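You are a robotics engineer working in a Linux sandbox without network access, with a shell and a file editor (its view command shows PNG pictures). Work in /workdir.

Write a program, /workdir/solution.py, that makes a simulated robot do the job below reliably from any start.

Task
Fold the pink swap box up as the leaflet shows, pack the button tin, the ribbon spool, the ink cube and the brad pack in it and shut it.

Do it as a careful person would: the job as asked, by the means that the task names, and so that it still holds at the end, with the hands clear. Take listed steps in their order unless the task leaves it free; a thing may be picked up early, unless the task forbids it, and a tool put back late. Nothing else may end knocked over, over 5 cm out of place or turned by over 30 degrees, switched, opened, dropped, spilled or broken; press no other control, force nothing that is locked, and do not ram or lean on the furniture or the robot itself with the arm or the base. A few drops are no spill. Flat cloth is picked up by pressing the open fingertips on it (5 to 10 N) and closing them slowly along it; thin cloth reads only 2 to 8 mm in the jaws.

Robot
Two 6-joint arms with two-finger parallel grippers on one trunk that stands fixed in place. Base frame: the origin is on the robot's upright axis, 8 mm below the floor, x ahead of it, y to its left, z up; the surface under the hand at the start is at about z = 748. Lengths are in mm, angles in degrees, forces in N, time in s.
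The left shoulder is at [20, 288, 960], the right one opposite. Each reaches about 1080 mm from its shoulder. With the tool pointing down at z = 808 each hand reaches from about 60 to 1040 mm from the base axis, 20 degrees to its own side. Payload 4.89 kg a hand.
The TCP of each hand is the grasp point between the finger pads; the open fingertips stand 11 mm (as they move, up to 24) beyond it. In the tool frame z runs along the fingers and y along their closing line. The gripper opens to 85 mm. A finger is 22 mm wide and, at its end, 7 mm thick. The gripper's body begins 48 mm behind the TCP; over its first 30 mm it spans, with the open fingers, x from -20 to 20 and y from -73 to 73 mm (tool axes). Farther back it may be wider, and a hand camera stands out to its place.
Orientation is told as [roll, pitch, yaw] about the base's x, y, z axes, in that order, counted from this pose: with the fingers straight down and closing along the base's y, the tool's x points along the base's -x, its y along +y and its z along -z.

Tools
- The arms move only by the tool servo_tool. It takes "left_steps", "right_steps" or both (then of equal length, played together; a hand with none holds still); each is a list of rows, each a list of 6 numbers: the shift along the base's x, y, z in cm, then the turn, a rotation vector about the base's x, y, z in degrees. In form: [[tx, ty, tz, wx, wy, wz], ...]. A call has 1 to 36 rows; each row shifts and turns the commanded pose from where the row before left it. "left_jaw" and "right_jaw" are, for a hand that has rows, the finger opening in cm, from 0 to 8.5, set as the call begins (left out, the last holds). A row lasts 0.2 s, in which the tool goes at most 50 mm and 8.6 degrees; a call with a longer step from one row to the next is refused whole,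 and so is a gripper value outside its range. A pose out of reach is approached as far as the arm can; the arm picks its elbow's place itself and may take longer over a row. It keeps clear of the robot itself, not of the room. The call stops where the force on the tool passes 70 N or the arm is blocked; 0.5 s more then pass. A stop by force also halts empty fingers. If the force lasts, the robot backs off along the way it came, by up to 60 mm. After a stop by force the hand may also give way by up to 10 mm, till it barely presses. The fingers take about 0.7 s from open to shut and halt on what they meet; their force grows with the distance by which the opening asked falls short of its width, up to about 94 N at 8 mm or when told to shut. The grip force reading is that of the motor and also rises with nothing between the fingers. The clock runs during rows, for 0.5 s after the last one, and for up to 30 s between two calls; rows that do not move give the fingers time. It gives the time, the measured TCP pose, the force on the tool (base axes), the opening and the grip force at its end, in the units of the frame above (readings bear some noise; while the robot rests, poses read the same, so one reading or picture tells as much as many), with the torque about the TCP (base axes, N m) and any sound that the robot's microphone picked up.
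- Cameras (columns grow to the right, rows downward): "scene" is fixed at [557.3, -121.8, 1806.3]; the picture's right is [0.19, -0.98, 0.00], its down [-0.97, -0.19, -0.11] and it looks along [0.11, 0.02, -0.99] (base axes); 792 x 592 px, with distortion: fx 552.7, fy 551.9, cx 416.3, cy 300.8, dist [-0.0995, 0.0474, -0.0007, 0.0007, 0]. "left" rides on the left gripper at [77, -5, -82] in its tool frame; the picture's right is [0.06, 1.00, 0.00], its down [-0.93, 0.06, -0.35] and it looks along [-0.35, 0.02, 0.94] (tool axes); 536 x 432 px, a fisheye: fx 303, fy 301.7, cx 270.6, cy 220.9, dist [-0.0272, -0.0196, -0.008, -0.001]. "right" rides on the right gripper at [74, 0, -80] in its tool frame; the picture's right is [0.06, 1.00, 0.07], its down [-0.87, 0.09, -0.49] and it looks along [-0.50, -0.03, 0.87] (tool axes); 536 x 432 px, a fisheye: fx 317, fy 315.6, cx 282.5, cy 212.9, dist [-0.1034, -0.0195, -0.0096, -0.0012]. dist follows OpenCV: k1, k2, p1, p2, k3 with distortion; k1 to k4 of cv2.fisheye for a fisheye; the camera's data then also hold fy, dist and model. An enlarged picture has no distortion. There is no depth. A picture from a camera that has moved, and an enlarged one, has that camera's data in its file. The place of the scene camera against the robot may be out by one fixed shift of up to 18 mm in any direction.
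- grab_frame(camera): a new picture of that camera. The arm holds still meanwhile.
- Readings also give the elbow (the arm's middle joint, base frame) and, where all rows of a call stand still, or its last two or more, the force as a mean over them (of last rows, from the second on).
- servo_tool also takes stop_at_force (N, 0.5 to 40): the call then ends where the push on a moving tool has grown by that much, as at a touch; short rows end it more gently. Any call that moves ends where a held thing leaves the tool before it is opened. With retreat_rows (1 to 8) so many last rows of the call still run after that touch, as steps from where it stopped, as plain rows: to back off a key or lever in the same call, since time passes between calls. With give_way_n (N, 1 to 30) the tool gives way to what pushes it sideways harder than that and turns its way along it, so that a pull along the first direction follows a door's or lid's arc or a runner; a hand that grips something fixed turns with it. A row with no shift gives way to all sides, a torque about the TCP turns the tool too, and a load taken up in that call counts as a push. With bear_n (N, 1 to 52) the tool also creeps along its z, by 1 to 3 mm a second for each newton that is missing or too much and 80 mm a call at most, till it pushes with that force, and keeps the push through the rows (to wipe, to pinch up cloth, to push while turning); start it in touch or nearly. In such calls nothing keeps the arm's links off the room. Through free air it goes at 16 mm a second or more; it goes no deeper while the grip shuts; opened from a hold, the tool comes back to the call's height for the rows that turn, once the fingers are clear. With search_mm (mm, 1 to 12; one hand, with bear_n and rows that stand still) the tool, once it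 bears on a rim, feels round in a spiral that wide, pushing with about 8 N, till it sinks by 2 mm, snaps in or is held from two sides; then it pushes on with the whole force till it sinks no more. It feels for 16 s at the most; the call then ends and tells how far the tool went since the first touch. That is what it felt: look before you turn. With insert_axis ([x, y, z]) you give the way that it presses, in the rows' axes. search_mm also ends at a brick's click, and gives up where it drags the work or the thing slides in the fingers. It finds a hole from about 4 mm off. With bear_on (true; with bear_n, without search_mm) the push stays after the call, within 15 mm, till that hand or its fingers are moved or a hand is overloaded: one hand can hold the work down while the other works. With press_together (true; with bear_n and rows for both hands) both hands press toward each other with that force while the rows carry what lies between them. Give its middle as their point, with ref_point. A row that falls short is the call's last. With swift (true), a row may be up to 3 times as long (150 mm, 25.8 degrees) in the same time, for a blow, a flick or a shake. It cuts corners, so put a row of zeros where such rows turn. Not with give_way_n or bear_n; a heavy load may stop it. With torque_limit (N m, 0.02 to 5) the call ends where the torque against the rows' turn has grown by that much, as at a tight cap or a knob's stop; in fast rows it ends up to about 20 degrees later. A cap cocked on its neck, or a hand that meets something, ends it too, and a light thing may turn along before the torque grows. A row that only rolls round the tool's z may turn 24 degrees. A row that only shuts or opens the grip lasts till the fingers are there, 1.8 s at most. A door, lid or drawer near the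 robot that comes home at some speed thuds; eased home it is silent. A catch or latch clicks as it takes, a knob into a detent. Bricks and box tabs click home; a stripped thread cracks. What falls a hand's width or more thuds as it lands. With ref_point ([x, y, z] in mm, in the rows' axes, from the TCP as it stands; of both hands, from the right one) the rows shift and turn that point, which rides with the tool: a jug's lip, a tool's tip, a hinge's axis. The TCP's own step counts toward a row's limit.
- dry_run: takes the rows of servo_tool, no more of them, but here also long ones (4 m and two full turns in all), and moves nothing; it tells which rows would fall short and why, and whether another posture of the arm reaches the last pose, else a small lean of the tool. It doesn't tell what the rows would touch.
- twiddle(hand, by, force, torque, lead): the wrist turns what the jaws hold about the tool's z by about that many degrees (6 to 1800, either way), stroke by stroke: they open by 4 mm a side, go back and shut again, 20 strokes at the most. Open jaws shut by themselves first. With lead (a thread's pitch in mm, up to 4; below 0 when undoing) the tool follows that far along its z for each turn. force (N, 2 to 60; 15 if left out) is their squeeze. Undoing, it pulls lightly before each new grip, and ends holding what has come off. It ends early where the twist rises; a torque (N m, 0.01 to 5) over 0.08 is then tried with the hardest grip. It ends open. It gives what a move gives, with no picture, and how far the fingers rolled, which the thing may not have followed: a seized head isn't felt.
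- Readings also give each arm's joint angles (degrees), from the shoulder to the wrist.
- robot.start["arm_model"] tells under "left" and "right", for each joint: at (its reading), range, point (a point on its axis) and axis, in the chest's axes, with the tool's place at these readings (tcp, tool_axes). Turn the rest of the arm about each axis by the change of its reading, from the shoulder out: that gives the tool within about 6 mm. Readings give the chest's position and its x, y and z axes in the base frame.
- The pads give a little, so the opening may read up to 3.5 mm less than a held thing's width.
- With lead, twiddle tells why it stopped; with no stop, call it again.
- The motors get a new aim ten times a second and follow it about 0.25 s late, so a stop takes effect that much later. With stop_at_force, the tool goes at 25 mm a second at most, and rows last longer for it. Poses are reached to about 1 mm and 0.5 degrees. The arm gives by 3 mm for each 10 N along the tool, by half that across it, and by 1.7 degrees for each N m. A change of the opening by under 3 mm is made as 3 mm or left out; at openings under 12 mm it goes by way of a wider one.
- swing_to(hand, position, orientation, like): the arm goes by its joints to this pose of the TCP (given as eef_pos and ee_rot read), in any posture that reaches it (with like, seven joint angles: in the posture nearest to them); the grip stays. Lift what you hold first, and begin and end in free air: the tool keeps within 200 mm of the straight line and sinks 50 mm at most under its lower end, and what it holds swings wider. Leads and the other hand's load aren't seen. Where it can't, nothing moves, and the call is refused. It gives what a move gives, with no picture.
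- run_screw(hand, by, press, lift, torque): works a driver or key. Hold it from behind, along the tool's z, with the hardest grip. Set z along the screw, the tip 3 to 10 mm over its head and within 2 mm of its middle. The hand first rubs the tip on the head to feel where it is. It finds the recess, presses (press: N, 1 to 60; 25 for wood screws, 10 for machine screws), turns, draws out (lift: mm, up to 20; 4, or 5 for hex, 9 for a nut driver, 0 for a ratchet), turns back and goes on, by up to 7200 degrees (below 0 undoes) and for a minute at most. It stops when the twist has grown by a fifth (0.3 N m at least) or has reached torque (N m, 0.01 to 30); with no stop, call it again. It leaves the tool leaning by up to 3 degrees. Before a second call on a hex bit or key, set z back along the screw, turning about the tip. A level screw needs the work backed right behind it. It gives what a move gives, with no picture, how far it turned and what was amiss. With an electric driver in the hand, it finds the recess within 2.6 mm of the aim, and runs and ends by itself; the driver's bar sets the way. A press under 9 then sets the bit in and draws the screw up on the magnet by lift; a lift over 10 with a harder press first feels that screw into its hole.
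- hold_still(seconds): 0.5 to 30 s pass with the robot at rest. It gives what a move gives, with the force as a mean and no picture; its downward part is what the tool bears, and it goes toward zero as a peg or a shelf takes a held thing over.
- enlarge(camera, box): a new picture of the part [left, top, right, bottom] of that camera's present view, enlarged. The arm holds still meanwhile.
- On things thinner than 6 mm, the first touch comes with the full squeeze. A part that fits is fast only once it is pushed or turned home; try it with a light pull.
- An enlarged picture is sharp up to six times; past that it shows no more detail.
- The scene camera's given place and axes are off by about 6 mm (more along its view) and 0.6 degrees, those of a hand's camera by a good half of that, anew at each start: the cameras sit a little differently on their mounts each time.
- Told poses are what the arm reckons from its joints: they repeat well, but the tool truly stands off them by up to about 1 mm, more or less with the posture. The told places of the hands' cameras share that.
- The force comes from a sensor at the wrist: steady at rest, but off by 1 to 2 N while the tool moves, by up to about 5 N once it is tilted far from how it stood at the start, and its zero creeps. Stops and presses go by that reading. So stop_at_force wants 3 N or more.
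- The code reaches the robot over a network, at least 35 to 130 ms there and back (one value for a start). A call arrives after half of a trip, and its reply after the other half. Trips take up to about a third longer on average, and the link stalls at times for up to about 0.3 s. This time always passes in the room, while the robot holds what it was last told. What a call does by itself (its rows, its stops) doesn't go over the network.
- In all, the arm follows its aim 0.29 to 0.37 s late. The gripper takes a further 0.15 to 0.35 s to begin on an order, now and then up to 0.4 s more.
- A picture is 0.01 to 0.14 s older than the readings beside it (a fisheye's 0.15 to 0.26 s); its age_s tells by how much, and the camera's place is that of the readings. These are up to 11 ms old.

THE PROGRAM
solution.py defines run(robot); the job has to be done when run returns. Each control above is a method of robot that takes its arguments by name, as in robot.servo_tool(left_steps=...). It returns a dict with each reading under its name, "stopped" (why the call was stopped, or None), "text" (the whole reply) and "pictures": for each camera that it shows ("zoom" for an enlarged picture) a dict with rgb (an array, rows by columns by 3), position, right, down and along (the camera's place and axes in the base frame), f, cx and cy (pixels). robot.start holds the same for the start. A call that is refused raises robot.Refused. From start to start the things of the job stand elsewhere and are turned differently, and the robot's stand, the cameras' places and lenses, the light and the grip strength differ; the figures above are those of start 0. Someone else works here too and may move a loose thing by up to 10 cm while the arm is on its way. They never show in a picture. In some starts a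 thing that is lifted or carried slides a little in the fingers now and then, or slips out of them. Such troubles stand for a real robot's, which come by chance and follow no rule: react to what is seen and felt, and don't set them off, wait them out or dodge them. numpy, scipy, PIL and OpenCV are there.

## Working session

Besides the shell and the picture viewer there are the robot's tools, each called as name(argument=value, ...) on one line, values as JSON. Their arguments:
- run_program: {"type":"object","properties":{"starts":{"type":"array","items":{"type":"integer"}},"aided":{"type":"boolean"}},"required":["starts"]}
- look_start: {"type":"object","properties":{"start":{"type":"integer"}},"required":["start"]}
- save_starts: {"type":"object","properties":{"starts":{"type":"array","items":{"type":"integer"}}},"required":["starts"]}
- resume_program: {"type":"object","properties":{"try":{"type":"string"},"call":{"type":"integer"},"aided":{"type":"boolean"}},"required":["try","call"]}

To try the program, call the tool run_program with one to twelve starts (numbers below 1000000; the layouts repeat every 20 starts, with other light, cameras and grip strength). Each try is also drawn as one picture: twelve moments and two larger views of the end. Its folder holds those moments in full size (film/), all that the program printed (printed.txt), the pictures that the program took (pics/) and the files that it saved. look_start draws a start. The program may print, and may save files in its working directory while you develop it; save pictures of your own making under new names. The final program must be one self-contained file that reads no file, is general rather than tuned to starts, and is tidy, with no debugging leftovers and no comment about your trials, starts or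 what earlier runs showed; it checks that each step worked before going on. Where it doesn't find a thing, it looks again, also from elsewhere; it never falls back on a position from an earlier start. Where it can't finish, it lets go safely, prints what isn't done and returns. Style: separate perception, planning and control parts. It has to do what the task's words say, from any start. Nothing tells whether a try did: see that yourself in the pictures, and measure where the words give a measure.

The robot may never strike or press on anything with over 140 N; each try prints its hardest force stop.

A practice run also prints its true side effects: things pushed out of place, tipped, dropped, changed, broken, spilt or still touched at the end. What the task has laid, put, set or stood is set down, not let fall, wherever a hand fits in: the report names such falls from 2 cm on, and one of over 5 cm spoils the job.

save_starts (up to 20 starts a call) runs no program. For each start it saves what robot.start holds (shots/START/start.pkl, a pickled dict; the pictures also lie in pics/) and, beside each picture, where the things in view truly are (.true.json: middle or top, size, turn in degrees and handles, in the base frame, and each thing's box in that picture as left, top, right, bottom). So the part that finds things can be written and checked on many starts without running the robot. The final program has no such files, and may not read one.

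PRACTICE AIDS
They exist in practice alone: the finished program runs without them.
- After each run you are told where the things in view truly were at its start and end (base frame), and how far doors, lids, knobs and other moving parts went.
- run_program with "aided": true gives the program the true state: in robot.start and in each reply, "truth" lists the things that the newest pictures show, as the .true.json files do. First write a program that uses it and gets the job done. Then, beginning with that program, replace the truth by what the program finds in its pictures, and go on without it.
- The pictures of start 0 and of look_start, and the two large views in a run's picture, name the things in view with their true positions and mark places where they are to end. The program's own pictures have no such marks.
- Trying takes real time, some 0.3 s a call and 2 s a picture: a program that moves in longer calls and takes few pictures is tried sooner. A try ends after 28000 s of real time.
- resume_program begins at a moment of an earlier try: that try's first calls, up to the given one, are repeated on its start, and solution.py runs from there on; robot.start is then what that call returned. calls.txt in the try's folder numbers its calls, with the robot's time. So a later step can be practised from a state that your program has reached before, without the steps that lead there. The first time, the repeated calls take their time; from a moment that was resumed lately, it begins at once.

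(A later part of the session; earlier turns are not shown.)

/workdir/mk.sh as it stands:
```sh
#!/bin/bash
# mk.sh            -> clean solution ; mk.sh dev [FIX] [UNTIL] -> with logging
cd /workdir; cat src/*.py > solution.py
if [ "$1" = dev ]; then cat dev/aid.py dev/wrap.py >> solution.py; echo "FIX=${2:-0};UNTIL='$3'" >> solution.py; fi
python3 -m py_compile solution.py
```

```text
truly, at the end (base frame, mm): pink swap box middle [675.0, 32.0, 739.0], turned -26.0 degrees; button tin middle [638.0, 22.0, 750.0], turned 82.0 degrees; pink swap box inside top [676.0, 33.0, 740.0], turned -26.0 degrees; ribbon spool middle [664.0, 81.0, 750.0], turned 153.0 degrees; ink cube middle [693.0, -10.0, 750.0], turned -26.0 degrees; brad pack middle [723.0, 51.0, 749.0], turned -116.0 degrees; pink swap box wall top middle [640.0, -39.0, 789.0], turned to 86.6 degrees (shut 90.0, open 0.0); pink swap box left lid wing middle [601.0, 73.0, 766.0], turned to 97.4 degrees (shut 90.0, open 0.0); pink swap box left front ear middle [585.0, -12.0, 763.0], turned to 89.6 degrees (shut 90.0, open 0.0); pink swap box front wall middle [639.0, -42.0, 764.0], turned to 89.4 degrees (shut 90.0, open 0.0); pink swap box left side middle [593.0, 72.0, 764.0], turned to 91.4 degrees (shut 90.0, open 0.0); pink swap box inner wall middle [642.0, -35.0, 764.0], turned to 92.5 degrees (shut 90.0, open 0.0); pink swap box left back ear middle [653.0, 130.0, 763.0], turned to 89.5 degrees (shut 90.0, open 0.0); pink swap box lid flap middle [644.0, -31.0, 761.0], turned to 84.9 degrees (shut 90.0, open 0.0); pink swap box lid middle [678.0, 38.0, 785.0], turned to 94.8 degrees (shut 90.0, open 0.0); pink swap box back wall middle [711.0, 106.0, 764.0], turned to 87.7 degrees (shut 90.0,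 open 0.0)
truly, parts that move: pink swap box left side turns from 90 (shut) to 0 (open) degrees: 0 at the start, 0 to 159.9 on the way, 91.4 at the end; pink swap box left back ear turns from 90 (shut) to 0 (open) degrees: 0 at the start, -75.3 to 152.3 on the way, 89.5 at the end; pink swap box back wall turns from 90 (shut) to 0 (open) degrees: -0 at the start, -1.5 to 90.5 on the way, 87.7 at the end; pink swap box left front ear turns from 90 (shut) to 0 (open) degrees: -0 at the start, -75.3 to 152.6 on the way, 89.6 at the end; pink swap box front wall turns from 90 (shut) to 0 (open) degrees: -0 at the start, -0 to 90.5 on the way, 89.4 at the end; pink swap box left lid wing turns from 90 (shut) to 0 (open) degrees: 0 at the start, 0 to 166.9 on the way, 97.4 at the end; pink swap box lid turns from 90 (shut) to 0 (open) degrees: 0 at the start, -0.1 to 94.8 on the way, 94.8 at the end; pink swap box right side turns from 90 (shut) to 0 (open) degrees: 0 at the start, 0 to 158.7 on the way, 91 at the end
The box is folded, packed and shut.

start 316: the program ran to its end; ended at 749 s after 430 calls; force stops 0; side effects: none; picture: runs/097_start316/film.png
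truly, at the start (base frame, mm): pink swap box middle [544.0, -21.0, 746.0], turned 28.0 degrees; button tin middle [603.0, -308.0, 760.0], turned 95.0 degrees; pink swap box inside top [544.0, -20.0, 747.0], turned 28.0 degrees; ribbon spool middle [573.0, -399.0, 760.0], turned 170.0 degrees; ink cube middle [519.0, -333.0, 759.0], turned 42.0 degrees; brad pack middle [638.0, -360.0, 758.0], turned -157.0 degrees; supplies board middle [598.0, -340.0, 747.0], turned -145.0 degrees; pink swap box back wall middle [493.0, 73.0, 746.0], turned to -0.0 degrees (shut 90.0, open 0.0); pink swap box right side middle [647.0, 34.0, 746.0], turned to -0.0 degrees (shut 90.0, open 0.0); pink swap box right back ear middle [596.0, 128.0, 746.0], turned to 0.0 degrees (shut 90.0, open 0.0); pink swap box front wall middle [595.0, -115.0, 746.0], turned to -0.0 degrees (shut 90.0, open 0.0); pink swap box left side middle [442.0, -77.0, 746.0], turned to 0.0 degrees (shut 90.0, open 0.0); pink swap box right front ear middle [698.0, -60.0, 746.0], turned to -0.0 degrees (shut 90.0, open 0.0); pink swap box wall top middle [609.0, -140.0, 746.0], turned to -0.0 degrees (shut 90.0, open 0.0); pink swap box left back ear middle [391.0, 16.0, 746.0], turned to 0.0 degrees (shut 90.0, open 0.0); pink swap box lid middle [445.0, 162.0, 746.0], turned to -0.0 degrees (shut 90.0, open 0.0)
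truly, at the end (base frame, mm): pink swap box middle [620.0, -13.0, 746.0], turned -47.0 degrees; button tin middle [578.0, -10.0, 757.0], turned 49.0 degrees; pink swap box inside top [621.0, -11.0, 747.0], turned -47.0 degrees; ribbon spool middle [626.0, 35.0, 758.0], turned -177.0 degrees; ink cube middle [621.0, -57.0, 756.0], turned 42.0 degrees; brad pack middle [670.0, -13.0, 756.0], turned -138.0 degrees; pink swap box wall top middle [562.0, -66.0, 796.0], turned to 90.7 degrees (shut 90.0, open 0.0); pink swap box left lid wing middle [565.0, 53.0, 774.0], turned to 96.2 degrees (shut 90.0, open 0.0); pink swap box left side middle [557.0, 54.0, 771.0], turned to 90.0 degrees (shut 90.0, open 0.0); pink swap box front wall middle [560.0, -68.0, 771.0], turned to 89.4 degrees (shut 90.0, open 0.0); pink swap box right front ear middle [605.0, -112.0, 771.0], turned to 89.6 degrees (shut 90.0, open 0.0); pink swap box inner wall middle [565.0, -63.0, 771.0], turned to 88.5 degrees (shut 90.0, open 0.0); pink swap box lid flap middle [568.0, -60.0, 769.0], turned to 85.2 degrees (shut 90.0, open 0.0); pink swap box left back ear middle [634.0, 87.0, 771.0], turned to 89.5 degrees (shut 90.0, open 0.0); pink swap box left front ear middle [520.0, -20.0, 771.0], turned to 89.6 degrees (shut 90.0, open 0.0); pink swap box lid middle [625.0, -8.0, 793.0], turned to 94.5 degrees (shut 90.0, open 0.0)
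truly, parts that move: pink swap box back wall turns from 90 (shut) to 0 (open) degrees: -0 at the start, -0.9 to 90.5 on the way, 87.6 at the end; pink swap box right side turns from 90 (shut) to 0 (open) degrees: -0 at the start, -0 to 158.8 on the way, 89.9 at the end; pink swap box right back ear turns from 90 (shut) to 0 (open) degrees: 0 at the start, -71.8 to 147.8 on the way, 89.5 at the end; pink swap box front wall turns from 90 (shut) to 0 (open) degrees: -0 at the start, -0 to 90.5 on the way, 89.4 at the end; pink swap box left side turns from 90 (shut) to 0 (open) degrees: 0 at the start, 0 to 158.6 on the way, 90 at the end; pink swap box right front ear turns from 90 (shut) to 0 (open) degrees: -0 at the start, -71.8 to 146.5 on the way, 89.6 at the end; pink swap box wall top turns from 90 (shut) to 0 (open) degrees: -0 at the start, -0 to 98.1 on the way, 90.7 at the end; pink swap box left back ear turns from 90 (shut) to 0 (open) degrees: 0 at the start, -71.1 to 152 on the way, 89.5 at the end
The box is folded, packed and shut.

start 317: the program ran to its end; ended at 819 s after 461 calls; force stops 0; side effects: none; picture: runs/097_start317/film.png
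truly, at the start (base frame, mm): pink swap box middle [692.0, 353.0, 732.0], turned -30.0 degrees; button tin middle [935.0, 162.0, 746.0], turned 81.0 degrees; pink swap box inside top [693.0, 354.0, 733.0], turned -30.0 degrees; ribbon spool middle [813.0, 159.0, 746.0], turned -156.0 degrees; ink cube middle [865.0, 202.0, 745.0], turned -155.0 degrees; brad pack middle [885.0, 105.0, 745.0], turned 69.0 degrees; pink swap box left back ear middle [644.0, 503.0, 732.0], turned to 0.0 degrees (shut 90.0, open 0.0); pink swap box left side middle [591.0, 411.0, 732.0], turned to 0.0 degrees (shut 90.0, open 0.0); pink swap box left lid wing middle [706.0, 589.0, 732.0], turned to 0.0 degrees (shut 90.0, open 0.0); pink swap box back wall middle [745.0, 445.0, 732.0], turned to -0.0 degrees (shut 90.0, open 0.0); pink swap box lid middle [796.0, 533.0, 732.0], turned to 0.0 degrees (shut 90.0, open 0.0); pink swap box left front ear middle [537.0, 318.0, 732.0], turned to -0.0 degrees (shut 90.0, open 0.0); pink swap box front wall middle [639.0, 260.0, 732.0], turned to -0.0 degrees (shut 90.0, open 0.0); pink swap box lid flap middle [844.0, 617.0, 732.0], turned to 0.0 degrees (shut 90.0, open 0.0); pink swap box right back ear middle [846.0, 387.0, 732.0], turned to 0.0 degrees (shut 90.0, open 0.0); pink swap box wall top middle [625.0, 236.0, 732.0], turned to -0.0 degrees (shut 90.0, open 0.0)
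truly, at the end (base frame, mm): pink swap box middle [642.0, 307.0, 732.0], turned -31.0 degrees; button tin middle [601.0, 296.0, 743.0], turned 85.0 degrees; pink swap box inside top [643.0, 309.0, 733.0], turned -31.0 degrees; ribbon spool middle [632.0, 350.0, 743.0], turned -156.0 degrees; ink cube middle [656.0, 263.0, 742.0], turned -121.0 degrees; brad pack middle [690.0, 320.0, 743.0], turned 60.0 degrees; pink swap box wall top middle [602.0, 240.0, 782.0], turned to 90.4 degrees (shut 90.0, open 0.0); pink swap box left side middle [564.0, 353.0, 757.0], turned to 91.4 degrees (shut 90.0, open 0.0); pink swap box left lid wing middle [572.0, 354.0, 759.0], turned to 98.6 degrees (shut 90.0, open 0.0); pink swap box front wall middle [600.0, 237.0, 757.0], turned to 89.4 degrees (shut 90.0, open 0.0); pink swap box inner wall middle [604.0, 243.0, 757.0], turned to 88.8 degrees (shut 90.0, open 0.0); pink swap box right front ear middle [655.0, 208.0, 757.0], turned to 89.6 degrees (shut 90.0, open 0.0); pink swap box lid flap middle [606.0, 247.0, 755.0], turned to 85.1 degrees (shut 90.0, open 0.0); pink swap box left back ear middle [628.0, 407.0, 756.0], turned to 89.5 degrees (shut 90.0, open 0.0); pink swap box lid middle [646.0, 313.0, 779.0], turned to 94.6 degrees (shut 90.0, open 0.0); pink swap box right lid wing middle [717.0, 268.0, 759.0], turned to 96.7 degrees (shut 90.0, open 0.0)
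truly, parts that move: pink swap box left back ear turns from 90 (shut) to 0 (open) degrees: 0 at the start, -72.9 to 154.7 on the way, 89.5 at the end; pink swap box left side turns from 90 (shut) to 0 (open) degrees: 0 at the start, 0 to 159.1 on the way, 91.4 at the end; pink swap box left lid wing turns from 90 (shut) to 0 (open) degrees: 0 at the start, 0 to 168.7 on the way, 98.6 at the end; pink swap box back wall turns from 90 (shut) to 0 (open) degrees: -0 at the start, -0.1 to 90.5 on the way, 87.7 at the end; pink swap box lid turns from 90 (shut) to 0 (open) degrees: 0 at the start, 0 to 94.6 on the way, 94.6 at the end; pink swap box left front ear turns from 90 (shut) to 0 (open) degrees: -0 at the start, -72.9 to 149.8 on the way, 89.6 at the end; pink swap box front wall turns from 90 (shut) to 0 (open) degrees: -0 at the start, -0 to 90.5 on the way, 89.4 at the end; pink swap box lid flap turns from 90 (shut) to 0 (open) degrees: 0 at the start, -2 to 116.5 on the way, 85.1 at the end
The box is folded, packed and shut.

start 318: the program ran to its end; ended at 777 s after 431 calls; force stops 0; side effects: none; picture: runs/097_start318/film.png
truly, at the start (base frame, mm): pink swap box middle [780.0, 248.0, 733.0], turned 151.0 degrees; button tin middle [872.0, -94.0, 748.0], turned -65.0 degrees; pink swap box inside top [779.0, 246.0, 735.0], turned 151.0 degrees; ribbon spool middle [911.0, -198.0, 748.0], turned 164.0 degrees; ink cube middle [844.0, -146.0, 748.0], turned -33.0 degrees; brad pack middle [969.0, -108.0, 747.0], turned -52.0 degrees; pink swap box right back ear middle [626.0, 210.0, 733.0], turned to 0.0 degrees (shut 90.0, open 0.0); pink swap box right side middle [677.0, 304.0, 733.0], turned to 0.0 degrees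 (shut 90.0, open 0.0); pink swap box back wall middle [728.0, 154.0, 733.0], turned to -0.0 degrees (shut 90.0, open 0.0); pink swap box right lid wing middle [585.0, 113.0, 733.0], turned to 0.0 degrees (shut 90.0, open 0.0); pink swap box right front ear middle [729.0, 398.0, 733.0], turned to -0.0 degrees (shut 90.0, open 0.0); pink swap box lid middle [679.0, 65.0, 733.0], turned to 0.0 degrees (shut 90.0, open 0.0); pink swap box front wall middle [831.0, 341.0, 733.0], turned to -0.0 degrees (shut 90.0, open 0.0); pink swap box wall top middle [845.0, 366.0, 733.0], turned to -0.0 degrees (shut 90.0, open 0.0); pink swap box left back ear middle [831.0, 98.0, 733.0], turned to 0.0 degrees (shut 90.0, open 0.0); pink swap box left side middle [882.0, 191.0, 733.0], turned to 0.0 degrees (shut 90.0, open 0.0)
truly, at the end (base frame, mm): pink swap box middle [700.0, 101.0, 733.0], turned 167.0 degrees; button tin middle [735.0, 119.0, 744.0], turned -48.0 degrees; pink swap box inside top [699.0, 100.0, 735.0], turned 167.0 degrees; ribbon spool middle [724.0, 55.0, 745.0], turned 152.0 degrees; ink cube middle [672.0, 131.0, 744.0], turned -13.0 degrees; brad pack middle [662.0, 73.0, 744.0], turned 76.0 degrees; pink swap box right back ear middle [621.0, 39.0, 758.0], turned to 89.5 degrees (shut 90.0, open 0.0); pink swap box right side middle [611.0, 122.0, 759.0], turned to 91.4 degrees (shut 90.0, open 0.0); pink swap box right lid wing middle [616.0, 116.0, 762.0], turned to 96.5 degrees (shut 90.0, open 0.0); pink swap box back wall middle [681.0, 21.0, 759.0], turned to 87.6 degrees (shut 90.0, open 0.0); pink swap box wall top middle [717.0, 178.0, 784.0], turned to 82.5 degrees (shut 90.0, open 0.0); pink swap box lid middle [698.0, 94.0, 781.0],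 turned to 94.3 degrees (shut 90.0, open 0.0); pink swap box inner wall middle [717.0, 174.0, 760.0], turned to 96.6 degrees (shut 90.0, open 0.0); pink swap box front wall middle [718.0, 181.0, 759.0], turned to 89.5 degrees (shut 90.0, open 0.0); pink swap box lid flap middle [715.0, 170.0, 758.0], turned to 85.4 degrees (shut 90.0, open 0.0); pink swap box left back ear middle [743.0, 11.0, 758.0], turned to 89.5 degrees (shut 90.0, open 0.0)
truly, parts that move: pink swap box right back ear turns from 90 (shut) to 0 (open) degrees: 0 at the start, -74.7 to 150.1 on the way, 89.5 at the end; pink swap box right side turns from 90 (shut) to 0 (open) degrees: 0 at the start, 0 to 159.7 on the way, 91.4 at the end; pink swap box back wall turns from 90 (shut) to 0 (open) degrees: -0 at the start, -0.5 to 90.5 on the way, 87.6 at the end; pink swap box right lid wing turns from 90 (shut) to 0 (open) degrees: 0 at the start, 0 to 166.1 on the way, 96.5 at the end; pink swap box right front ear turns from 90 (shut) to 0 (open) degrees: -0 at the start, -74.8 to 150.9 on the way, 89.6 at the end; pink swap box lid turns from 90 (shut) to 0 (open) degrees: 0 at the start, -0.5 to 94.3 on the way, 94.3 at the end; pink swap box front wall turns from 90 (shut) to 0 (open) degrees: -0 at the start, -0 to 90.5 on the way, 89.5 at the end; pink swap box wall top turns from 90 (shut) to 0 (open) degrees: -0 at the start, -0 to 98.6 on the way, 82.5 at the end
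The box is folded, packed and shut.

start 319: the program ran to its end; ended at 778 s after 424 calls; force stops 0; side effects: none; picture: runs/097_start319/film.png
truly, at the start (base frame, mm): pink swap box middle [649.0, -106.0, 739.0], turned -126.0 degrees; button tin middle [628.0, -378.0, 753.0], turned -168.0 degrees; pink swap box inside top [650.0, -107.0, 740.0], turned -126.0 degrees; ribbon spool middle [592.0, -507.0, 754.0], turned 149.0 degrees; ink cube middle [546.0, -399.0, 753.0], turned -147.0 degrees; brad pack middle [689.0, -419.0, 752.0], turned 103.0 degrees; pink swap box wall top middle [540.0, -27.0, 739.0], turned to -0.0 degrees (shut 90.0, open 0.0); pink swap box front wall middle [563.0, -43.0, 739.0], turned to -0.0 degrees (shut 90.0, open 0.0); pink swap box inner wall middle [517.0, -10.0, 739.0], turned to -0.0 degrees (shut 90.0, open 0.0); pink swap box left front ear middle [630.0, 51.0, 739.0], turned to -0.0 degrees (shut 90.0, open 0.0); pink swap box right front ear middle [494.0, -137.0, 739.0], turned to -0.0 degrees (shut 90.0, open 0.0); pink swap box left side middle [717.0, -11.0, 739.0], turned to 0.0 degrees (shut 90.0, open 0.0); supplies board middle [624.0, -423.0, 740.0], turned -156.0 degrees; pink swap box right side middle [581.0, -201.0, 739.0], turned to 0.0 degrees (shut 90.0, open 0.0); pink swap box back wall middle [736.0, -169.0, 739.0], turned to -0.0 degrees (shut 90.0, open 0.0); pink swap box left back ear middle [803.0, -74.0, 739.0], turned to 0.0 degrees (shut 90.0, open 0.0)
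truly, at the end (base frame, mm): pink swap box middle [602.0, -73.0, 739.0], turned -125.0 degrees; button tin middle [597.0, -33.0, 750.0], turned -171.0 degrees; pink swap box inside top [603.0, -74.0, 740.0], turned -125.0 degrees; ribbon spool middle [648.0, -68.0, 751.0], turned 144.0 degrees; ink cube middle [564.0, -91.0, 750.0], turned -126.0 degrees; brad pack middle [611.0, -123.0, 749.0], turned 145.0 degrees; pink swap box wall top middle [537.0, -28.0, 789.0], turned to 90.0 degrees (shut 90.0, open 0.0); pink swap box right side middle [550.0, -148.0, 764.0], turned to 91.5 degrees (shut 90.0, open 0.0); pink swap box right lid wing middle [557.0, -144.0, 767.0], turned to 99.3 degrees (shut 90.0, open 0.0); pink swap box front wall middle [535.0, -26.0, 764.0], turned to 89.4 degrees (shut 90.0, open 0.0); pink swap box inner wall middle [540.0, -30.0, 764.0], turned to 89.2 degrees (shut 90.0, open 0.0); pink swap box lid flap middle [544.0, -33.0, 763.0], turned to 85.4 degrees (shut 90.0, open 0.0); pink swap box lid middle [607.0, -77.0, 786.0], turned to 94.3 degrees (shut 90.0, open 0.0); pink swap box right back ear middle [630.0, -169.0, 763.0], turned to 89.5 degrees (shut 90.0, open 0.0); pink swap box left lid wing middle [654.0, -6.0, 767.0], turned to 97.2 degrees (shut 90.0, open 0.0); pink swap box left side middle [654.0, 2.0, 764.0], turned to 90.5 degrees (shut 90.0, open 0.0)
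truly, parts that move: pink swap box wall top turns from 90 (shut) to 0 (open) degrees: -0 at the start, -0 to 98.7 on the way, 90 at the end; pink swap box front wall turns from 90 (shut) to 0 (open) degrees: -0 at the start, -0 to 90.5 on the way, 89.4 at the end; pink swap box inner wall turns from 90 (shut) to 0 (open) degrees: -0 at the start, -0 to 116.4 on the way, 89.2 at the end; pink swap box left front ear turns from 90 (shut) to 0 (open) degrees: -0 at the start, -74.1 to 149 on the way, 89.6 at the end; pink swap box right front ear turns from 90 (shut) to 0 (open) degrees: -0 at the start, -76 to 148.5 on the way, 89.6 at the end; pink swap box left side turns from 90 (shut) to 0 (open) degrees: 0 at the start, 0 to 159.5 on the way, 90.5 at the end; pink swap box right side turns from 90 (shut) to 0 (open) degrees: 0 at the start, 0 to 160.1 on the way, 91.5 at the end; pink swap box back wall turns from 90 (shut) to 0 (open) degrees: -0 at the start, -0.9 to 90.5 on the way, 87.6 at the end
The box is folded, packed and shut.
```

View /workdir/runs/097_start318/film.png

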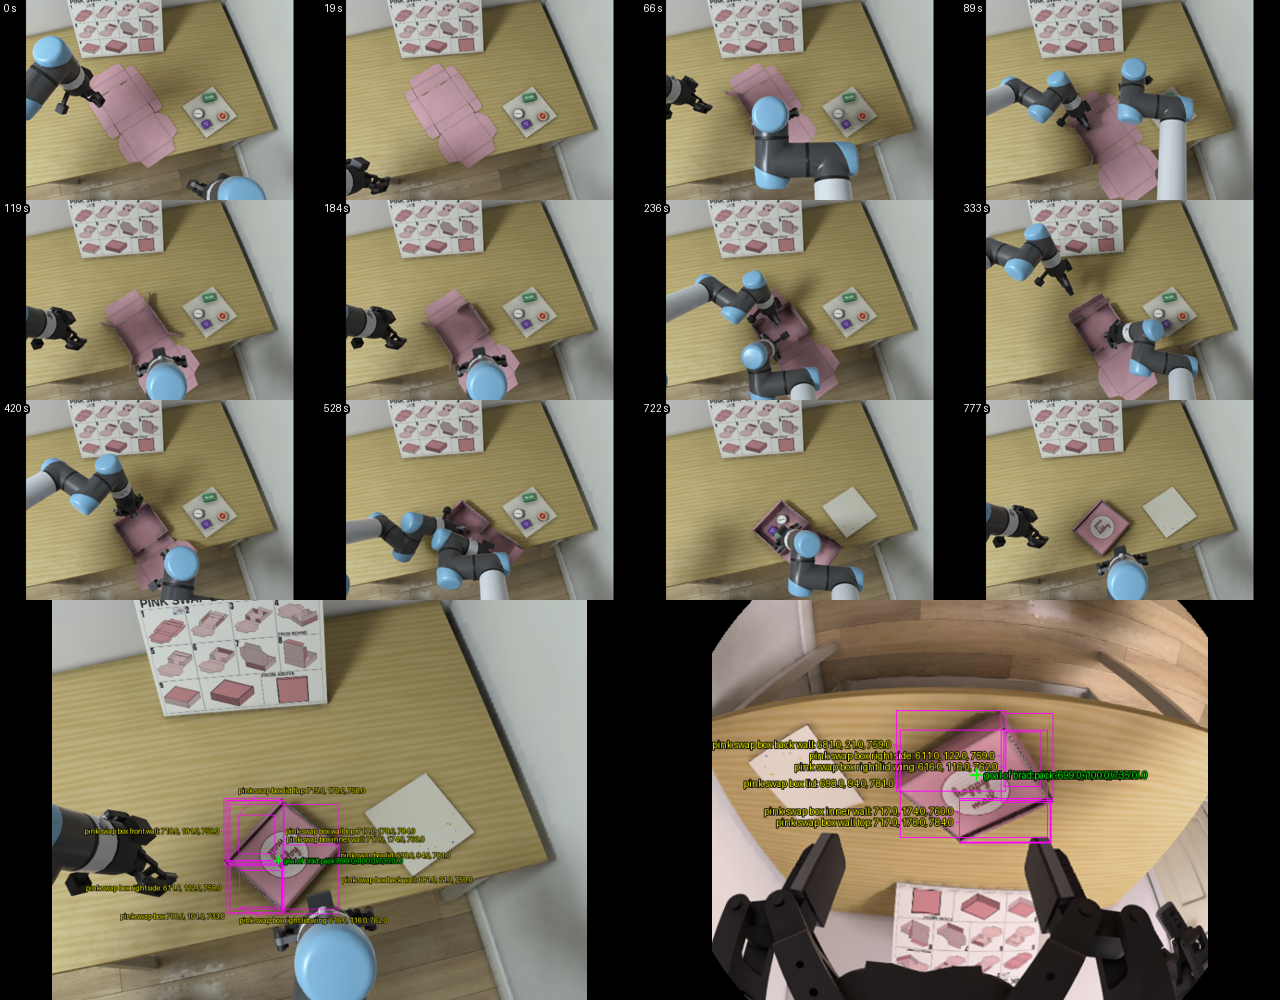

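```bash
cd /workdir; cp solution.py dev/solution_097.py; ls runs/097_start318/film; ls start0/pics; cat start0/pics/000_scene.json | head -c 600
```

```text
00_0s.png
01_19s.png
02_66s.png
03_89s.png
04_119s.png
05_184s.png
06_236s.png
07_333s.png
08_420s.png
09_528s.png
10_722s.png
11_777s.png
000_left.json
000_left.png
000_right.json
000_right.png
000_scene.json
000_scene.png
{"position": [557.3, -121.8, 1806.3], "right": [0.1943, -0.9809, 0.0], "down": [-0.9746, -0.193, -0.1134], "along": [0.1112, 0.022, -0.9936], "f": 552.7, "cx": 416.3, "cy": 300.8, "fy": 551.9, "dist": [-0.0995, 0.0474, -0.0007, 0.0007, 0], "model": "radial", "age_s": 0.106}
```

```bash
cd /workdir && for d in runs/08[0-9]_* runs/09[0-6]_*; do f=$d/log.txt; [ -f $f ] || continue; a=$(grep -o "ease.*" $f | tail -1 | sed 's/\[[^]]*\]//g; s/  */ /g; s/t0 //g' | cut -c1-110); b=$(grep -o "dwell [0-9N ]* [^:]*[lr]w=1[0-9][0-9]" $f | grep -o "[lr]w=1[4-9][0-9]" | tr '\n' ' '); echo "${d#runs/} $a | $b | shut:$(grep -c '^# shut' $f)"; done | grep -v "^[^ ]*  |  |"
```

```text
087_start81 ease fw=90 wt=92 iw=89 : click, click r:open+leave fw=89 wt=92 iw=87  | lw=168 rw=166  | shut:0
087_start82 ease fw=90 wt=90 iw=90 : click, click r:open+leave fw=89 wt=89 iw=91  | lw=169 rw=162  | shut:0
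087_start90 ease fw=90 wt=91 iw=90 : click, click l:open+leave fw=89 wt=91 iw=88  | lw=171 rw=162  | shut:0
087_start91 ease fw=90 wt=90 iw=91 : click, click l:open+leave fw=89 wt=90 iw=89  | lw=166 rw=166  | shut:0
087_start92 ease fw=90 wt=92 iw=89 : click, click l:open+leave fw=89 wt=90 iw=89  | lw=166 rw=170  | shut:0
087_start93 ease fw=90 wt=90 iw=90 : click, click l:open+leave fw=89 wt=90 iw=89  | lw=168 rw=167  | shut:0
087_start94 ease fw=90 wt=88 iw=92 : click, click r:open+leave fw=89 wt=88 iw=91  | lw=169 rw=167  | shut:0
087_start95 ease t1 fw=90 wt=94 iw=87 : click, click r:open+leave fw=90 wt=94 iw=86  | lw=166 rw=166  | shut:0
087_start96 ease t1 fw=90 wt=87 iw=93 : click, click r:open+leave fw=89 wt=87 iw=92  | lw=163 rw=165  | shut:0
087_start98 ease fw=90 wt=94 iw=87 : click, click l:open+leave fw=90 wt=92 iw=87  | lw=166 rw=165  | shut:0
087_start99 ease fw=90 wt=88 iw=92 : click, click l:open+leave fw=89 wt=88 iw=91  | lw=167 rw=168  | shut:0
088_start100 ease fw=90 wt=90 iw=90 : click, click r:open+leave fw=89 wt=90 iw=89  | lw=167 rw=159  | shut:1
088_start101 ease fw=90 wt=91 iw=89 : click, click r:open+leave fw=89 wt=91 iw=88  | lw=166 rw=166  | shut:1
088_start102 ease fw=90 wt=91 iw=89 : click, click r:open+leave fw=89 wt=91 iw=88  | lw=167 rw=168  | shut:1
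088_start103 ease fw=90 wt=90 iw=90 : click, click r:open+leave fw=89 wt=90 iw=89  | lw=166 rw=165  | shut:1
088_start104 ease fw=90 wt=92 iw=89 : click, click r:open+leave fw=89 wt=92 iw=88  | lw=164 rw=166  | shut:0
088_start105 ease fw=90 wt=90 iw=90 : click, click r:open+leave fw=89 wt=90 iw=89  | lw=167 rw=162  | shut:1
088_start82 ease fw=90 wt=90 iw=90 : click, click r:open+leave fw=89 wt=89 iw=90  | lw=169 rw=166  | shut:1
088_start97 ease fw=90 wt=95 iw=86 : click, click r:open+leave fw=89 wt=94 iw=86  | lw=168 rw=163  | shut:1
094_start102  | lw=168 rw=164  | shut:0
095_start102  | lw=164 rw=165  | shut:0
096_start104 ease fw=90 wt=93 iw=88 : click, click r:open+leave fw=90 wt=93 iw=86  | lw=165 rw=163  | shut:1
096_start106 ease fw=90 wt=91 iw=90 : click, click l:open+leave fw=89 wt=90 iw=89  | lw=168 rw=168  | shut:1
096_start108 ease fw=90 wt=93 iw=88 : click, click l:open+leave fw=89 wt=93 iw=86  | lw=166 rw=171  | shut:1
096_start109 ease fw=90 wt=90 iw=90 : click, click l:open+leave fw=89 wt=90 iw=89  | lw=170 rw=163  | shut:1
096_start111 ease fw=90 wt=92 iw=89 : click, click l:open+leave fw=89 wt=92 iw=87  | lw=168 rw=166  | shut:1
096_start112 ease fw=90 wt=94 iw=86 : click, click l:open+leave fw=89 wt=93 iw=87  | lw=167 rw=166  | shut:1
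096_start113 ease fw=90 wt=90 iw=90 : click, click l:open+leave fw=89 wt=90 iw=89  | lw=166 rw=168  | shut:1
096_start114 ease fw=90 wt=91 iw=89 : click, click r:open+leave fw=89 wt=91 iw=88  | lw=170 rw=168  | shut:1
096_start116 ease t1 fw=90 wt=90 iw=90 : click, click r:open+leave fw=89 wt=90 iw=89  | lw=167 rw=165  | shut:1
096_start118 ease t1 fw=90 wt=88 iw=92 : click, click l:open+leave fw=89 wt=90 iw=90  | lw=167 rw=164  | shut:1
```

```bash
cd /workdir && cat src/30_routes.py
```

```text
# ======================================================================================
# Planning: the fingers' routes
# ======================================================================================
# A route maps names to legs in the order in which they run. Creases spring back by about
# two fifths, so each one is bent well past square and held there for some seconds.

Leg = namedtuple("Leg", "poses gap stride swing dwell push limit", defaults=(45.0, 8.0, 0.0, 0.0, 0.0))
ACROSS = turn(Z, 90)
UPRIGHT = {"back wall": 90.0, "lid": 0.0}
LID_AT_REST = {"back wall": 25.0, "lid": 14.0}
TUCK = steps(60.0, 76.0, 2.0)
SLOTS = dict(zip(SUPPLIES, itertools.product((-1, 1), (-25.0, 39.0))))


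def touch(frame, point, facing=np.eye(4), spot=(0.0, 0.0, 0.0), gap=0.0):
    """The tool pose that puts a spot of the fingers on a point of the frame.

    The spot is counted from the middle of the fingertips, with y along the closing line and z
    toward the wrist; facing turns these axes against the frame's.
    """
    return frame @ shift(*point) @ facing @ shift(-spot[0], -spot[1], fingertip(gap) - spot[2]) @ DOWN


def above(pose, height):
    return shift(z=height) @ pose


def behind(pose, distance):
    return pose @ shift(z=-distance)


def sweep(hinge, facing, radius, angles, along=0.0):
    """Poses in which the shut fingertips push a panel's outer face round its hinge."""
    poses = []
    for angle in angles:
        panel = hinge @ turn(Y, -angle)
        corner = np.clip(5 * facing[:3, :3].T @ panel[:3, 2], -1, 1) * (HALF_WIDTH, THICKNESS, 0)
        poses.append(touch(np.eye(4), carry(panel, (radius, along, -CARD / 2)), facing, corner))
    return poses


def bearing_of(frame):
    return turn(Z, atan2(frame[1, 0], frame[0, 0]))


def walk_route(floor, length, gap, roll, hand, force=7.0):
    """Get a flat edge off the table: one finger rubs it up, the other takes it over from below.

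    Returns the legs and a function that places the second finger's corner in the hinge's plane.
    """
    half, skew, push = gap / 2 + THICKNESS, 5.0 * 74 / (gap + 14), 4.5
    rise = 2 * half * sin(roll) + 0.6
    edge = np.sqrt(length ** 2 - rise ** 2) - push

    def pose(point, yaw, tip, finger, up=0.0):
        facing = turn(Z, hand * yaw) @ turn(X, hand * tip)
        return touch(floor, point, facing, (-HALF_WIDTH, hand * finger * half, up), gap)

    def first(out, height, yaw=skew, tip=0.0):
        return pose((out, hand * half, height), yaw, tip, 1)

    def second(out, height, up=0.0, level=False):
        return pose((out, spot[1], height), *((0, 0) if level else (-skew, roll)), -1, up)

    spot = edge, hand * half * (1 - 2 * cos(roll)), 0.6
    return {
        "near": Leg([first(length + 5, 95), first(length + 5, 6)], gap),
        "land": Leg([first(length + 5, -2)] * 2, gap, 3.0, push=3.5),
        "slide": Leg([first(length - push, -2)] * 2, gap, 3.0, push=force),
        "rub": Leg([first(edge, rise, skew, roll), first(edge, rise, 0, roll), second(edge, 0.6)],
                   gap, 4.0, 2.5),
    }, second


def side_routes(box, name, bend=167, dwell=6.0):
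    hinge, fold = box.hinge(name), box.folds[name]
    floor, facing = hinge @ shift(z=-CARD / 2), bearing_of(hinge)
    ahead = sweep(hinge, facing, 40, steps(max(30, fold - 25), bend, 16))
    back = sweep(hinge, facing, 40, steps(bend - 17, 70, 20))
    finish = {"bend": Leg(ahead, 0.0, dwell=dwell), "leave": Leg(back + [above(back[-1], 60)], 0.0)}
    beside = touch(floor, (60, 0, 10))
    if fold > 20:
        yield {"near": Leg([above(beside, 85), beside], 0.0), **finish}
        return
    for hand in (1, -1):
        route, finger = walk_route(floor, PANELS[name].length, 60.0, 4.5, hand, 9.5)
        arc = [finger(46 * cos(angle), 46 * sin(angle) - 5) for angle in (20, 30, 45, 60)]
        yield {**route, "raise": Leg(arc, 60.0, 8.0), "regrip": Leg([beside] * 2, 0.0), **finish}


def ear_routes(box, name, bend):
    """Sweep an upright ear round with the flank of the shut fingers.

    Its tip must not dip into the creases under it, so a side that isn't locked yet is first eased
    outward, and the fingers push low down and climb as they go.
    """
    side = PANELS[name].parent
    hinge = box.folded({side: 90.0}).hinge(name)
    end = -np.sign(hinge[2, 1])

    def easing(facing, angle):
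        return touch(np.eye(4), carry(box.hinge(side) @ turn(Y, -angle), (42, 62 * end, 12)), facing)

    def pushing(facing, angle):
        ear = hinge @ turn(Y, -angle)
        height = np.interp(angle, (-60, 0, 100), (16, 8, 28))
        flank = 12.5 + (50 - height) * max(facing[:3, 2] @ ear[:3, 2], 0)
        return touch(np.eye(4), carry(ear, (45, -height * end, -CARD / 2 - flank)), facing)

    for (lean, toward), yaw in itertools.product(((18, 40), (18, 0), (18, 75), (8, 30), (0, 0)), (0, 90)):
        facing = bearing_of(box.hinge(side)) @ tilt(lean, toward * end) @ turn(Z, yaw)
        ease = [easing(facing, angle) for angle in (112, 80, 86)]
        ease = [above(ease[0], 60), *ease, above(ease[-1], 28)] if box.folds["front wall"] < 80 else []
        ahead = [pushing(facing, angle) for angle in steps(box.folds[name] - 22, bend, 16)]
        back = [pushing(facing, angle) for angle in steps(bend - 20, 68, 25)]
        yield {"near": Leg([*ease, above(ahead[0], 58 if ease else 85), ahead[0]], 0.0, 30.0),
               "bend": Leg(ahead[1:], 0.0, dwell=5.0, limit=12.0),
               "leave": Leg(back + [above(back[-1], 70)], 0.0)}


def front_raise_routes(box):
    floor = box.hinge("front wall") @ shift(z=-CARD / 2)
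    over = [(53.5, 74), (30.5, 86), (2.5, 90), (-21.5, 84), (-35.5, 70), (-40.5, 56)]
    for hand in (1, -1):
        route, finger = walk_route(floor, 104.0, 42.0, 8.0, hand)
        arc = [finger(*point) for point in ((93.5, 14), (86.5, 28), (76.5, 48))]
        roll = [finger(*point, level=True) for point in over]
        yield {**route,
               "raise": Leg(arc + roll, 42.0, 12.0, 4.0, 3.0),
               "leave": Leg(roll[-2:0:-1] + [finger(70, 80, level=True), finger(75, 125, level=True)],
                            42.0, 22.0)}


def front_lock_routes(box):
    """Roll the wall top and the inner wall over the ears, and clasp them with the tabs over their slots.

    The tabs would wedge on the base under a plain squeeze, so the hand rocks to lift them on.
    """
    def astride(out, height, lean=0.0, gap=0.0):
        return touch(box.hinge("front wall"), (out, aside, height - CARD / 2), tilt(lean) @ ACROSS,
                     (0, gap / 2, 0), gap)

    def spot(wall, over):
        top = min(97, max(over / 2, over - 10))
        out, height = box.folded(dict(zip(FRONT, (wall, top, over - top)))).reach("inner wall", 35)
        return out + CARD / 2 * sin(wall + over), height - 0.5

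    def clasping(over, lean):
        out, height = spot(90, over)
        gap = (1 - out) / cos(lean) + 30 * max(-sin(lean), 0)
        return Leg([astride(out + 1, height, lean, gap)] * 2, gap)

    for aside in (-30, 30):
        bends = (45, 42), (60, 55), (75, 70), (88, 85), (90, 100), (90, 112)
        if box.folds["front wall"] > 80:
            bends = bends[-1:]
            near = Leg([above(astride(*spot(*bends[0]), 20, 52), 110)], 52.0)
        elif box.folds["inner wall"] < 30:
            out = 45 + max(box.reach("inner wall")[0], 0)
            near = Leg([astride(out, height, 20, 52) for height in (135, 78)], 52.0)
        else:
            way, bends = ((-5, 145), (-5, 76), (-57, 75)), bends[3:]
            near = Leg([astride(*point, 32, 70) for point in way], 70.0, 15.0)
        rock = zip(np.linspace(-9, -4, 11), np.clip(np.linspace(-13, 13, 11), -9, 8))
        yield {"near": near,
               "roll": Leg([astride(*spot(*bend), 20, 52) for bend in bends], 52.0, 10.0),
               "turn": clasping(132, 6),
               "clasp": clasping(150, -8),
               "rock": Leg([astride(out, 24, lean) for out, lean in rock] + [astride(-3.3, 23)], 0.0),
               "squeeze": Leg([astride(-3.3, 23)] * 2, 0.0),
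               "ease": Leg([astride(-3.3, 23)] * 5, 9.0),
               "open": Leg([astride(out, 23) for out in (-3.3, -3.3, -3.3, -12, -20)], OPEN),
               "leave": Leg([astride(-20, 135)], OPEN, 25.0)}


def back_routes(box):
    """Lift the flap's edge; the finger climbs faster than the edge, or only the lid's crease would bend."""
    floor, (out, height) = box.hinge("back wall") @ shift(z=-CARD / 2), box.reach("flap")
    way = ((8, 243), (15, 244.5), (25, 246), (35, 247), (50, 248), (65, 247), (76, 243), (85, 237), (93, 232))
    for hand in (1, -1):
        route, finger = walk_route(floor, 245.8, 60.0, 12.0, hand)
        arc = [finger(radius * cos(angle), radius * sin(angle), 14) for angle, radius in way
               if radius * cos(angle) < out - 4]
        if height > 20:
            route = {"near": Leg([finger(out + 14, height + 80), finger(out + 14, height, 16)], 60.0)}
        yield {**route,
               "raise": Leg(arc, 60.0, 20.0, 4.0, 2.0),
               "leave": Leg(arc[-2:-6:-1] + [finger(215, 135), finger(245, 150), finger(245, 220)], 60.0)}


def wall_share(box):
    """The part of the lid's swing that the back wall's crease takes; the lid's own takes the rest."""
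    wall, lid = box.folds["back wall"], box.folds["lid"]
    return np.clip(wall / max(wall + lid, 1), 0.2, 0.85)


def lid_raised(box, angle):
    wall = wall_share(box) * angle
    return box.folded({"back wall": wall, "lid": angle - wall})


def lid_upright(box, wall):
    return box.folded({"back wall": wall, "lid": 90 - wall, "flap": 0.0})


def lid_routes(box):
    """Push the half-raised lid upright with one open finger and pinch it from above."""
    hinge, rest = box.hinge("back wall"), box.folds["back wall"] + box.folds["lid"]

    def hooking(angle, clear=0.0):
        out, height = lid_raised(box, angle).reach("flap")
        return touch(hinge, (out + clear, 0, height), ACROSS, (0, -OPEN / 2, 25), OPEN)

    out, height = lid_raised(box, 90).reach("lid", 132)
    hold = touch(hinge, (out, 0, height - CARD / 2), ACROSS)
    yield {"near": Leg([above(hooking(rest, 14), 75), hooking(rest, 14)], OPEN),
           "raise": Leg([hooking(angle) for angle in steps(rest, 79, 8)], OPEN, 25.0),
           "narrow": Leg([above(hold, 35)] * 3, 16.0, 4.0),
           "lower": Leg([hold], 16.0, 12.0),
           "pinch": Leg([hold] * 3, 0.0)}


def wall_arc(box, pose, fold):
    """Poses in which the pinched lid stays upright while it leads the back wall round to a fold."""
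    grip = inverse(box.sheet("lid")) @ pose
    walls = steps(box.folds["back wall"], fold, 15)[1:]
    return [lid_upright(box, wall).sheet("lid") @ grip for wall in walls]


def balanced(box):
    """The box with its lid upright and its back wall where the two set creases' springs balance."""
    return lid_upright(box, 46 + lid_raised(box, 90).folds["back wall"] / 4)


def lid_release_route(box, pose):
    """Follow the lid back while opening by degrees; let go at once, its spring would shove the box away."""
    def following(lean):
        leaning = box.folded({name: box.folds[name] * (1 - lean / 90) for name in UPRIGHT})
        return shift(*(leaning.hinge("flap") - box.hinge("flap"))[:3, 3]) @ pose

    legs = {f"lean {lean}": Leg([following(lean)] * 2, 4 + 65 * sin(lean)) for lean in (9, 18, 27, 36)}
    return {**legs, "leave": Leg([following(36), above(following(36), 90)], OPEN, 20.0)}


def slide_routes(box, move):
    """Take the box by a raised side and slide it over the table."""
    for name, lean in itertools.product(SIDES, (0, 20, -20)):
        if box.folds[name] > 75:
            start = touch(box.hinge(name), (0, 0, 28), tilt(lean, 90) @ ACROSS)
            end = shift(*move) @ start
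            yield {"near": Leg([above(start, 90), start], 40.0, 30.0),
                   "pinch": Leg([start] * 3, 0.0),
                   "slide": Leg([end], 0.0, 15.0),
                   "open": Leg([end] * 3, 40.0),
                   "leave": Leg([above(end, 90)], 40.0)}


def spin_leg(box, pose, yaw, move):
    """Slide the held box, then turn it about the middle of its base."""
    grip = inverse(box.pose) @ pose
    return Leg([box.moved(*move[:2], part).pose @ grip for part in steps(0, yaw, 7.9)], 0.0, 15.0)


def wing_routes(box, name):
    """Sweep a wing round; the fingers swing wide at first, since the lid may twist away in its pinch."""
    hinge, bend = box.hinge(name), 172
    angles = steps(-40, bend, 16)
    leads = np.interp(angles, (0, 25, 70, 105), (0, 16, 16, 0))
    radii = np.interp(angles, (0, 20, 55, 100), (36, 38, 38, 34))
    for lean in (55, 65):
        facing = bearing_of(hinge) @ tilt(lean) @ ACROSS
        ahead = [shift(*(lead * hinge[:3, 2])) @ sweep(hinge, facing, radius, [angle])[0]
                 for angle, lead, radius in zip(angles, leads, radii)]
        back = sweep(hinge, facing, 34, steps(bend - 20, 70, 25))
        yield {"near": Leg([behind(ahead[0], 90), ahead[0]], 0.0),
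               "bend": Leg(ahead[1:], 0.0, dwell=5.0, limit=14.0),
               "leave": Leg(back + [behind(back[-1], 110)], 0.0)}


def flap_routes(box, pose):
    """Slide the pinch up from the lid to the flap and break the flap's crease by swinging the lid back."""
    names, bent, eased = ("back wall", "lid", "flap"), (19, 4, 120), (74, 6, 60)

    def swing(first, last):
        return [box.folded(dict(zip(names, folds))).sheet("flap") @ inverse(box.sheet("flap"))
                for folds in np.linspace(first, last, 14)]

    there = swing([box.folds[name] for name in names], bent)
    back = swing(bent, eased)[1::2] + swing(eased, (38, 14, 66))[4::3]
    for lean in (0, 20, -20):
        pinch = above(pose, 33) @ shift(z=fingertip(0)) @ turn(Y, lean) @ shift(z=-fingertip(0))
        yield {"loosen": Leg([pose] * 2, 12.0),
               "slide": Leg([pinch], 12.0, 12.0),
               "pinch": Leg([pinch] * 3, 0.0),
               "bend": Leg([move @ pinch for move in there], 0.0, dwell=4.0),
               "back": Leg([move @ pinch for move in back], 0.0),
               "open": Leg([back[-1] @ pinch] * 2, 60.0),
               "leave": Leg([behind(back[-1] @ pinch, 80)], 60.0)}


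def shut_routes(box):
    """Stand the back wall up, then fold the lid over with one open finger while the other backs that wall.

    The wings pass over the back ears only if the wall leads. So the lid is lifted just enough for
    the fingers to get down behind it; they push at its foot, and only then spread over the crease.
    """
    back, rest = box.hinge("back wall"), box.folds["back wall"] + box.folds["lid"]

    def hooking(angle, clear=0.0):
        out, height = lid_raised(box, angle).reach("lid")
        lean, depth = (np.interp(angle, (35, 70), ends) for ends in ((15, 28), (24, 60)))
        point = out + clear, 0, max(height, 55)
        return touch(back, point, tilt(lean) @ ACROSS, (0, OPEN / 2 + 12, depth), OPEN)

    def pushing(wall, fold, reach, lean, gap=0.0):
        lid = inverse(back) @ box.folded({"back wall": wall}).hinge("lid") @ turn(Y, -fold)
        point = carry(lid, (reach, 0, -CARD / 2))
        return touch(back, point, tilt(lean) @ ACROSS, (0, gap / 2 + THICKNESS, 0), gap)

    def astride(fold, gap=OPEN):
        lean = np.interp(fold, (45, TUCK[0], 90), (50, 38, 9)) - (OPEN - gap) / 10
        return pushing(90, fold, ((gap + THICKNESS) * cos(lean) - 3) / sin(fold), lean, gap)

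    stand = [pushing(wall, 40, 10, 32 + wall / 10) for wall in steps(26, 86, 9)]
    gaps = steps(0, OPEN, 30)[1:]
    spread = stand[-1:] + [shift(*(2 * back[:3, 0])) @ astride(45, gap) for gap in gaps]
    down = [astride(fold) for fold in steps(TUCK[-1], 90, 3)]
    away = [shift(*(out * back[:3, 0] + up * Z)) @ down[-1] for out, up in ((8, 25), (90, 130))]
    yield {"near": Leg([above(hooking(rest, 25), 110), hooking(rest, 25)], OPEN),
           "raise": Leg([hooking(angle) for angle in steps(min(rest, 60), 66, 9)], OPEN, 22.0),
           "dive": Leg([pushing(30, 40, 70, 35), shift(*(20 * back[:3, 0])) @ stand[0]], 0.0, 12.0),
           "stand": Leg(stand, 0.0, limit=16.0),
           **{f"spread to {gap:.0f}": Leg([start] * 3 + [end], gap, 10.0)
              for gap, start, end in zip(gaps, spread, spread[1:])},
           "swing": Leg([astride(fold) for fold in steps(50, TUCK[0], 5)], OPEN, limit=14.0),
           "enter": Leg([astride(fold) for fold in TUCK], OPEN),
           "down": Leg(down, OPEN, limit=14.0),
           "leave": Leg(away, OPEN, 30.0)}


def tuck_route(box, hold):
    """From its hold on the front wall, the other hand bends the flap in and leads it behind that wall."""
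    facing = hold @ DOWN
    facing[:3, 3] = 0
    aside = carry(inverse(box.pose) @ hold, (0, 0, fingertip(0)))[0]

    def pushing(lid, flaps):
        hinge = box.folded({"back wall": 88.5, "lid": lid + 1.5}).hinge("flap")
        return sweep(hinge, facing, 27, flaps, -aside)

    rest, lead = box.folds["flap"], [pushing(lid, [124])[0] for lid in TUCK]
    press = touch(box.pose, (aside, -52, 53), turn(Z, -box.place[3]) @ facing)
    away = shift(*(-22 * box.pose[:3, 1] + 12 * Z)) @ lead[-1]
    return {"near": Leg([behind(hold, 30), behind(hold, 70), *pushing(TUCK[0], [rest - 25])], 0.0),
            "bend": Leg(pushing(TUCK[0], steps(rest - 10, 124, 10)), 0.0),
            "enter": Leg(lead, 0.0),
            "away": Leg([away, above(away, 35)], 0.0, 15.0),
            "press": Leg([above(press, 30), above(press, 8), above(press, 3), above(press, -3)], 0.0, 30.0),
            "leave": Leg([above(press, 10), behind(press, 120)], 0.0)}


def base_holds(box, bearings=range(0, 360, 45)):
    """Poses in which shut fingertips stand on the base, leaning toward one of the bearings."""
    grid = itertools.product((-42, 0, 42), (-36, 0, 36), (18, 28, 38), bearings, range(0, 360, 90))
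    return np.array([touch(box.pose, (x, y, CARD + sin(lean) * (THICKNESS if roll % 180 else HALF_WIDTH)),
                           turn(Z, toward) @ tilt(lean) @ turn(Z, roll))
                     for x, y, lean, toward, roll in grid])


def tab_press(box, hold):
    """A hold on the base, moved so that the fingers' lowest edge stands on one end of the wall top."""
    local = inverse(box.pose) @ hold
    tip, along = carry(local, fingertip(0) * Z), local[:3, 2]
    edge = tip + (tip[2] - CARD) * (along[2] * along - Z) / (1 - along[2] ** 2)
    return box.pose @ shift(*((-66 * np.sign(along[0]), -76.5, 53.2) - edge)) @ local


def wall_holds(box):
    """Poses in which the end of the shut fingers bears on the front wall's outer top edge."""
    grid = itertools.product((-20, 0, 20), (36, 42), (0, 180))
    return np.array([touch(box.pose, (x, -83, 53), turn(Z, -90) @ tilt(lean) @ ACROSS, (0, -2, 0))
                     @ turn(Z, roll) for x, lean, roll in grid])


def slot(box, name):
    """Where a supply is to stand in the box, clear of the wings and the flap."""
    side, row = SLOTS[name]
    return box.pose @ shift(side * (52 - SUPPLIES[name].width / 2), row, CARD)


def grips(box, item):
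    """Pairs of poses in which to take a supply and to set it down in its slot."""
    kind = SUPPLIES[item.name]
    turns = range(0, 360, 30 if kind.round else 90 if kind.width == kind.length else 180)
    for cant, lean, yaw, facing in itertools.product((0, 10, -10), (0, 13, -13, 26, -26), turns, (90, 270)):
        grip = touch(np.eye(4), (0, 0, 3.5 + HALF_WIDTH * abs(sin(lean))), tilt(lean), gap=kind.width)
        take = shift(*item.place) @ turn(Z, item.yaw + yaw) @ turn(X, cant) @ grip
        yield above(take, 30 * abs(sin(cant))), slot(box, item.name) @ turn(Z, facing) @ grip
```

```bash
cd /workdir && ./mk.sh dev 0 raise_back && tail -1 solution.py
```

```text
FIX=0;UNTIL='raise_back'
```

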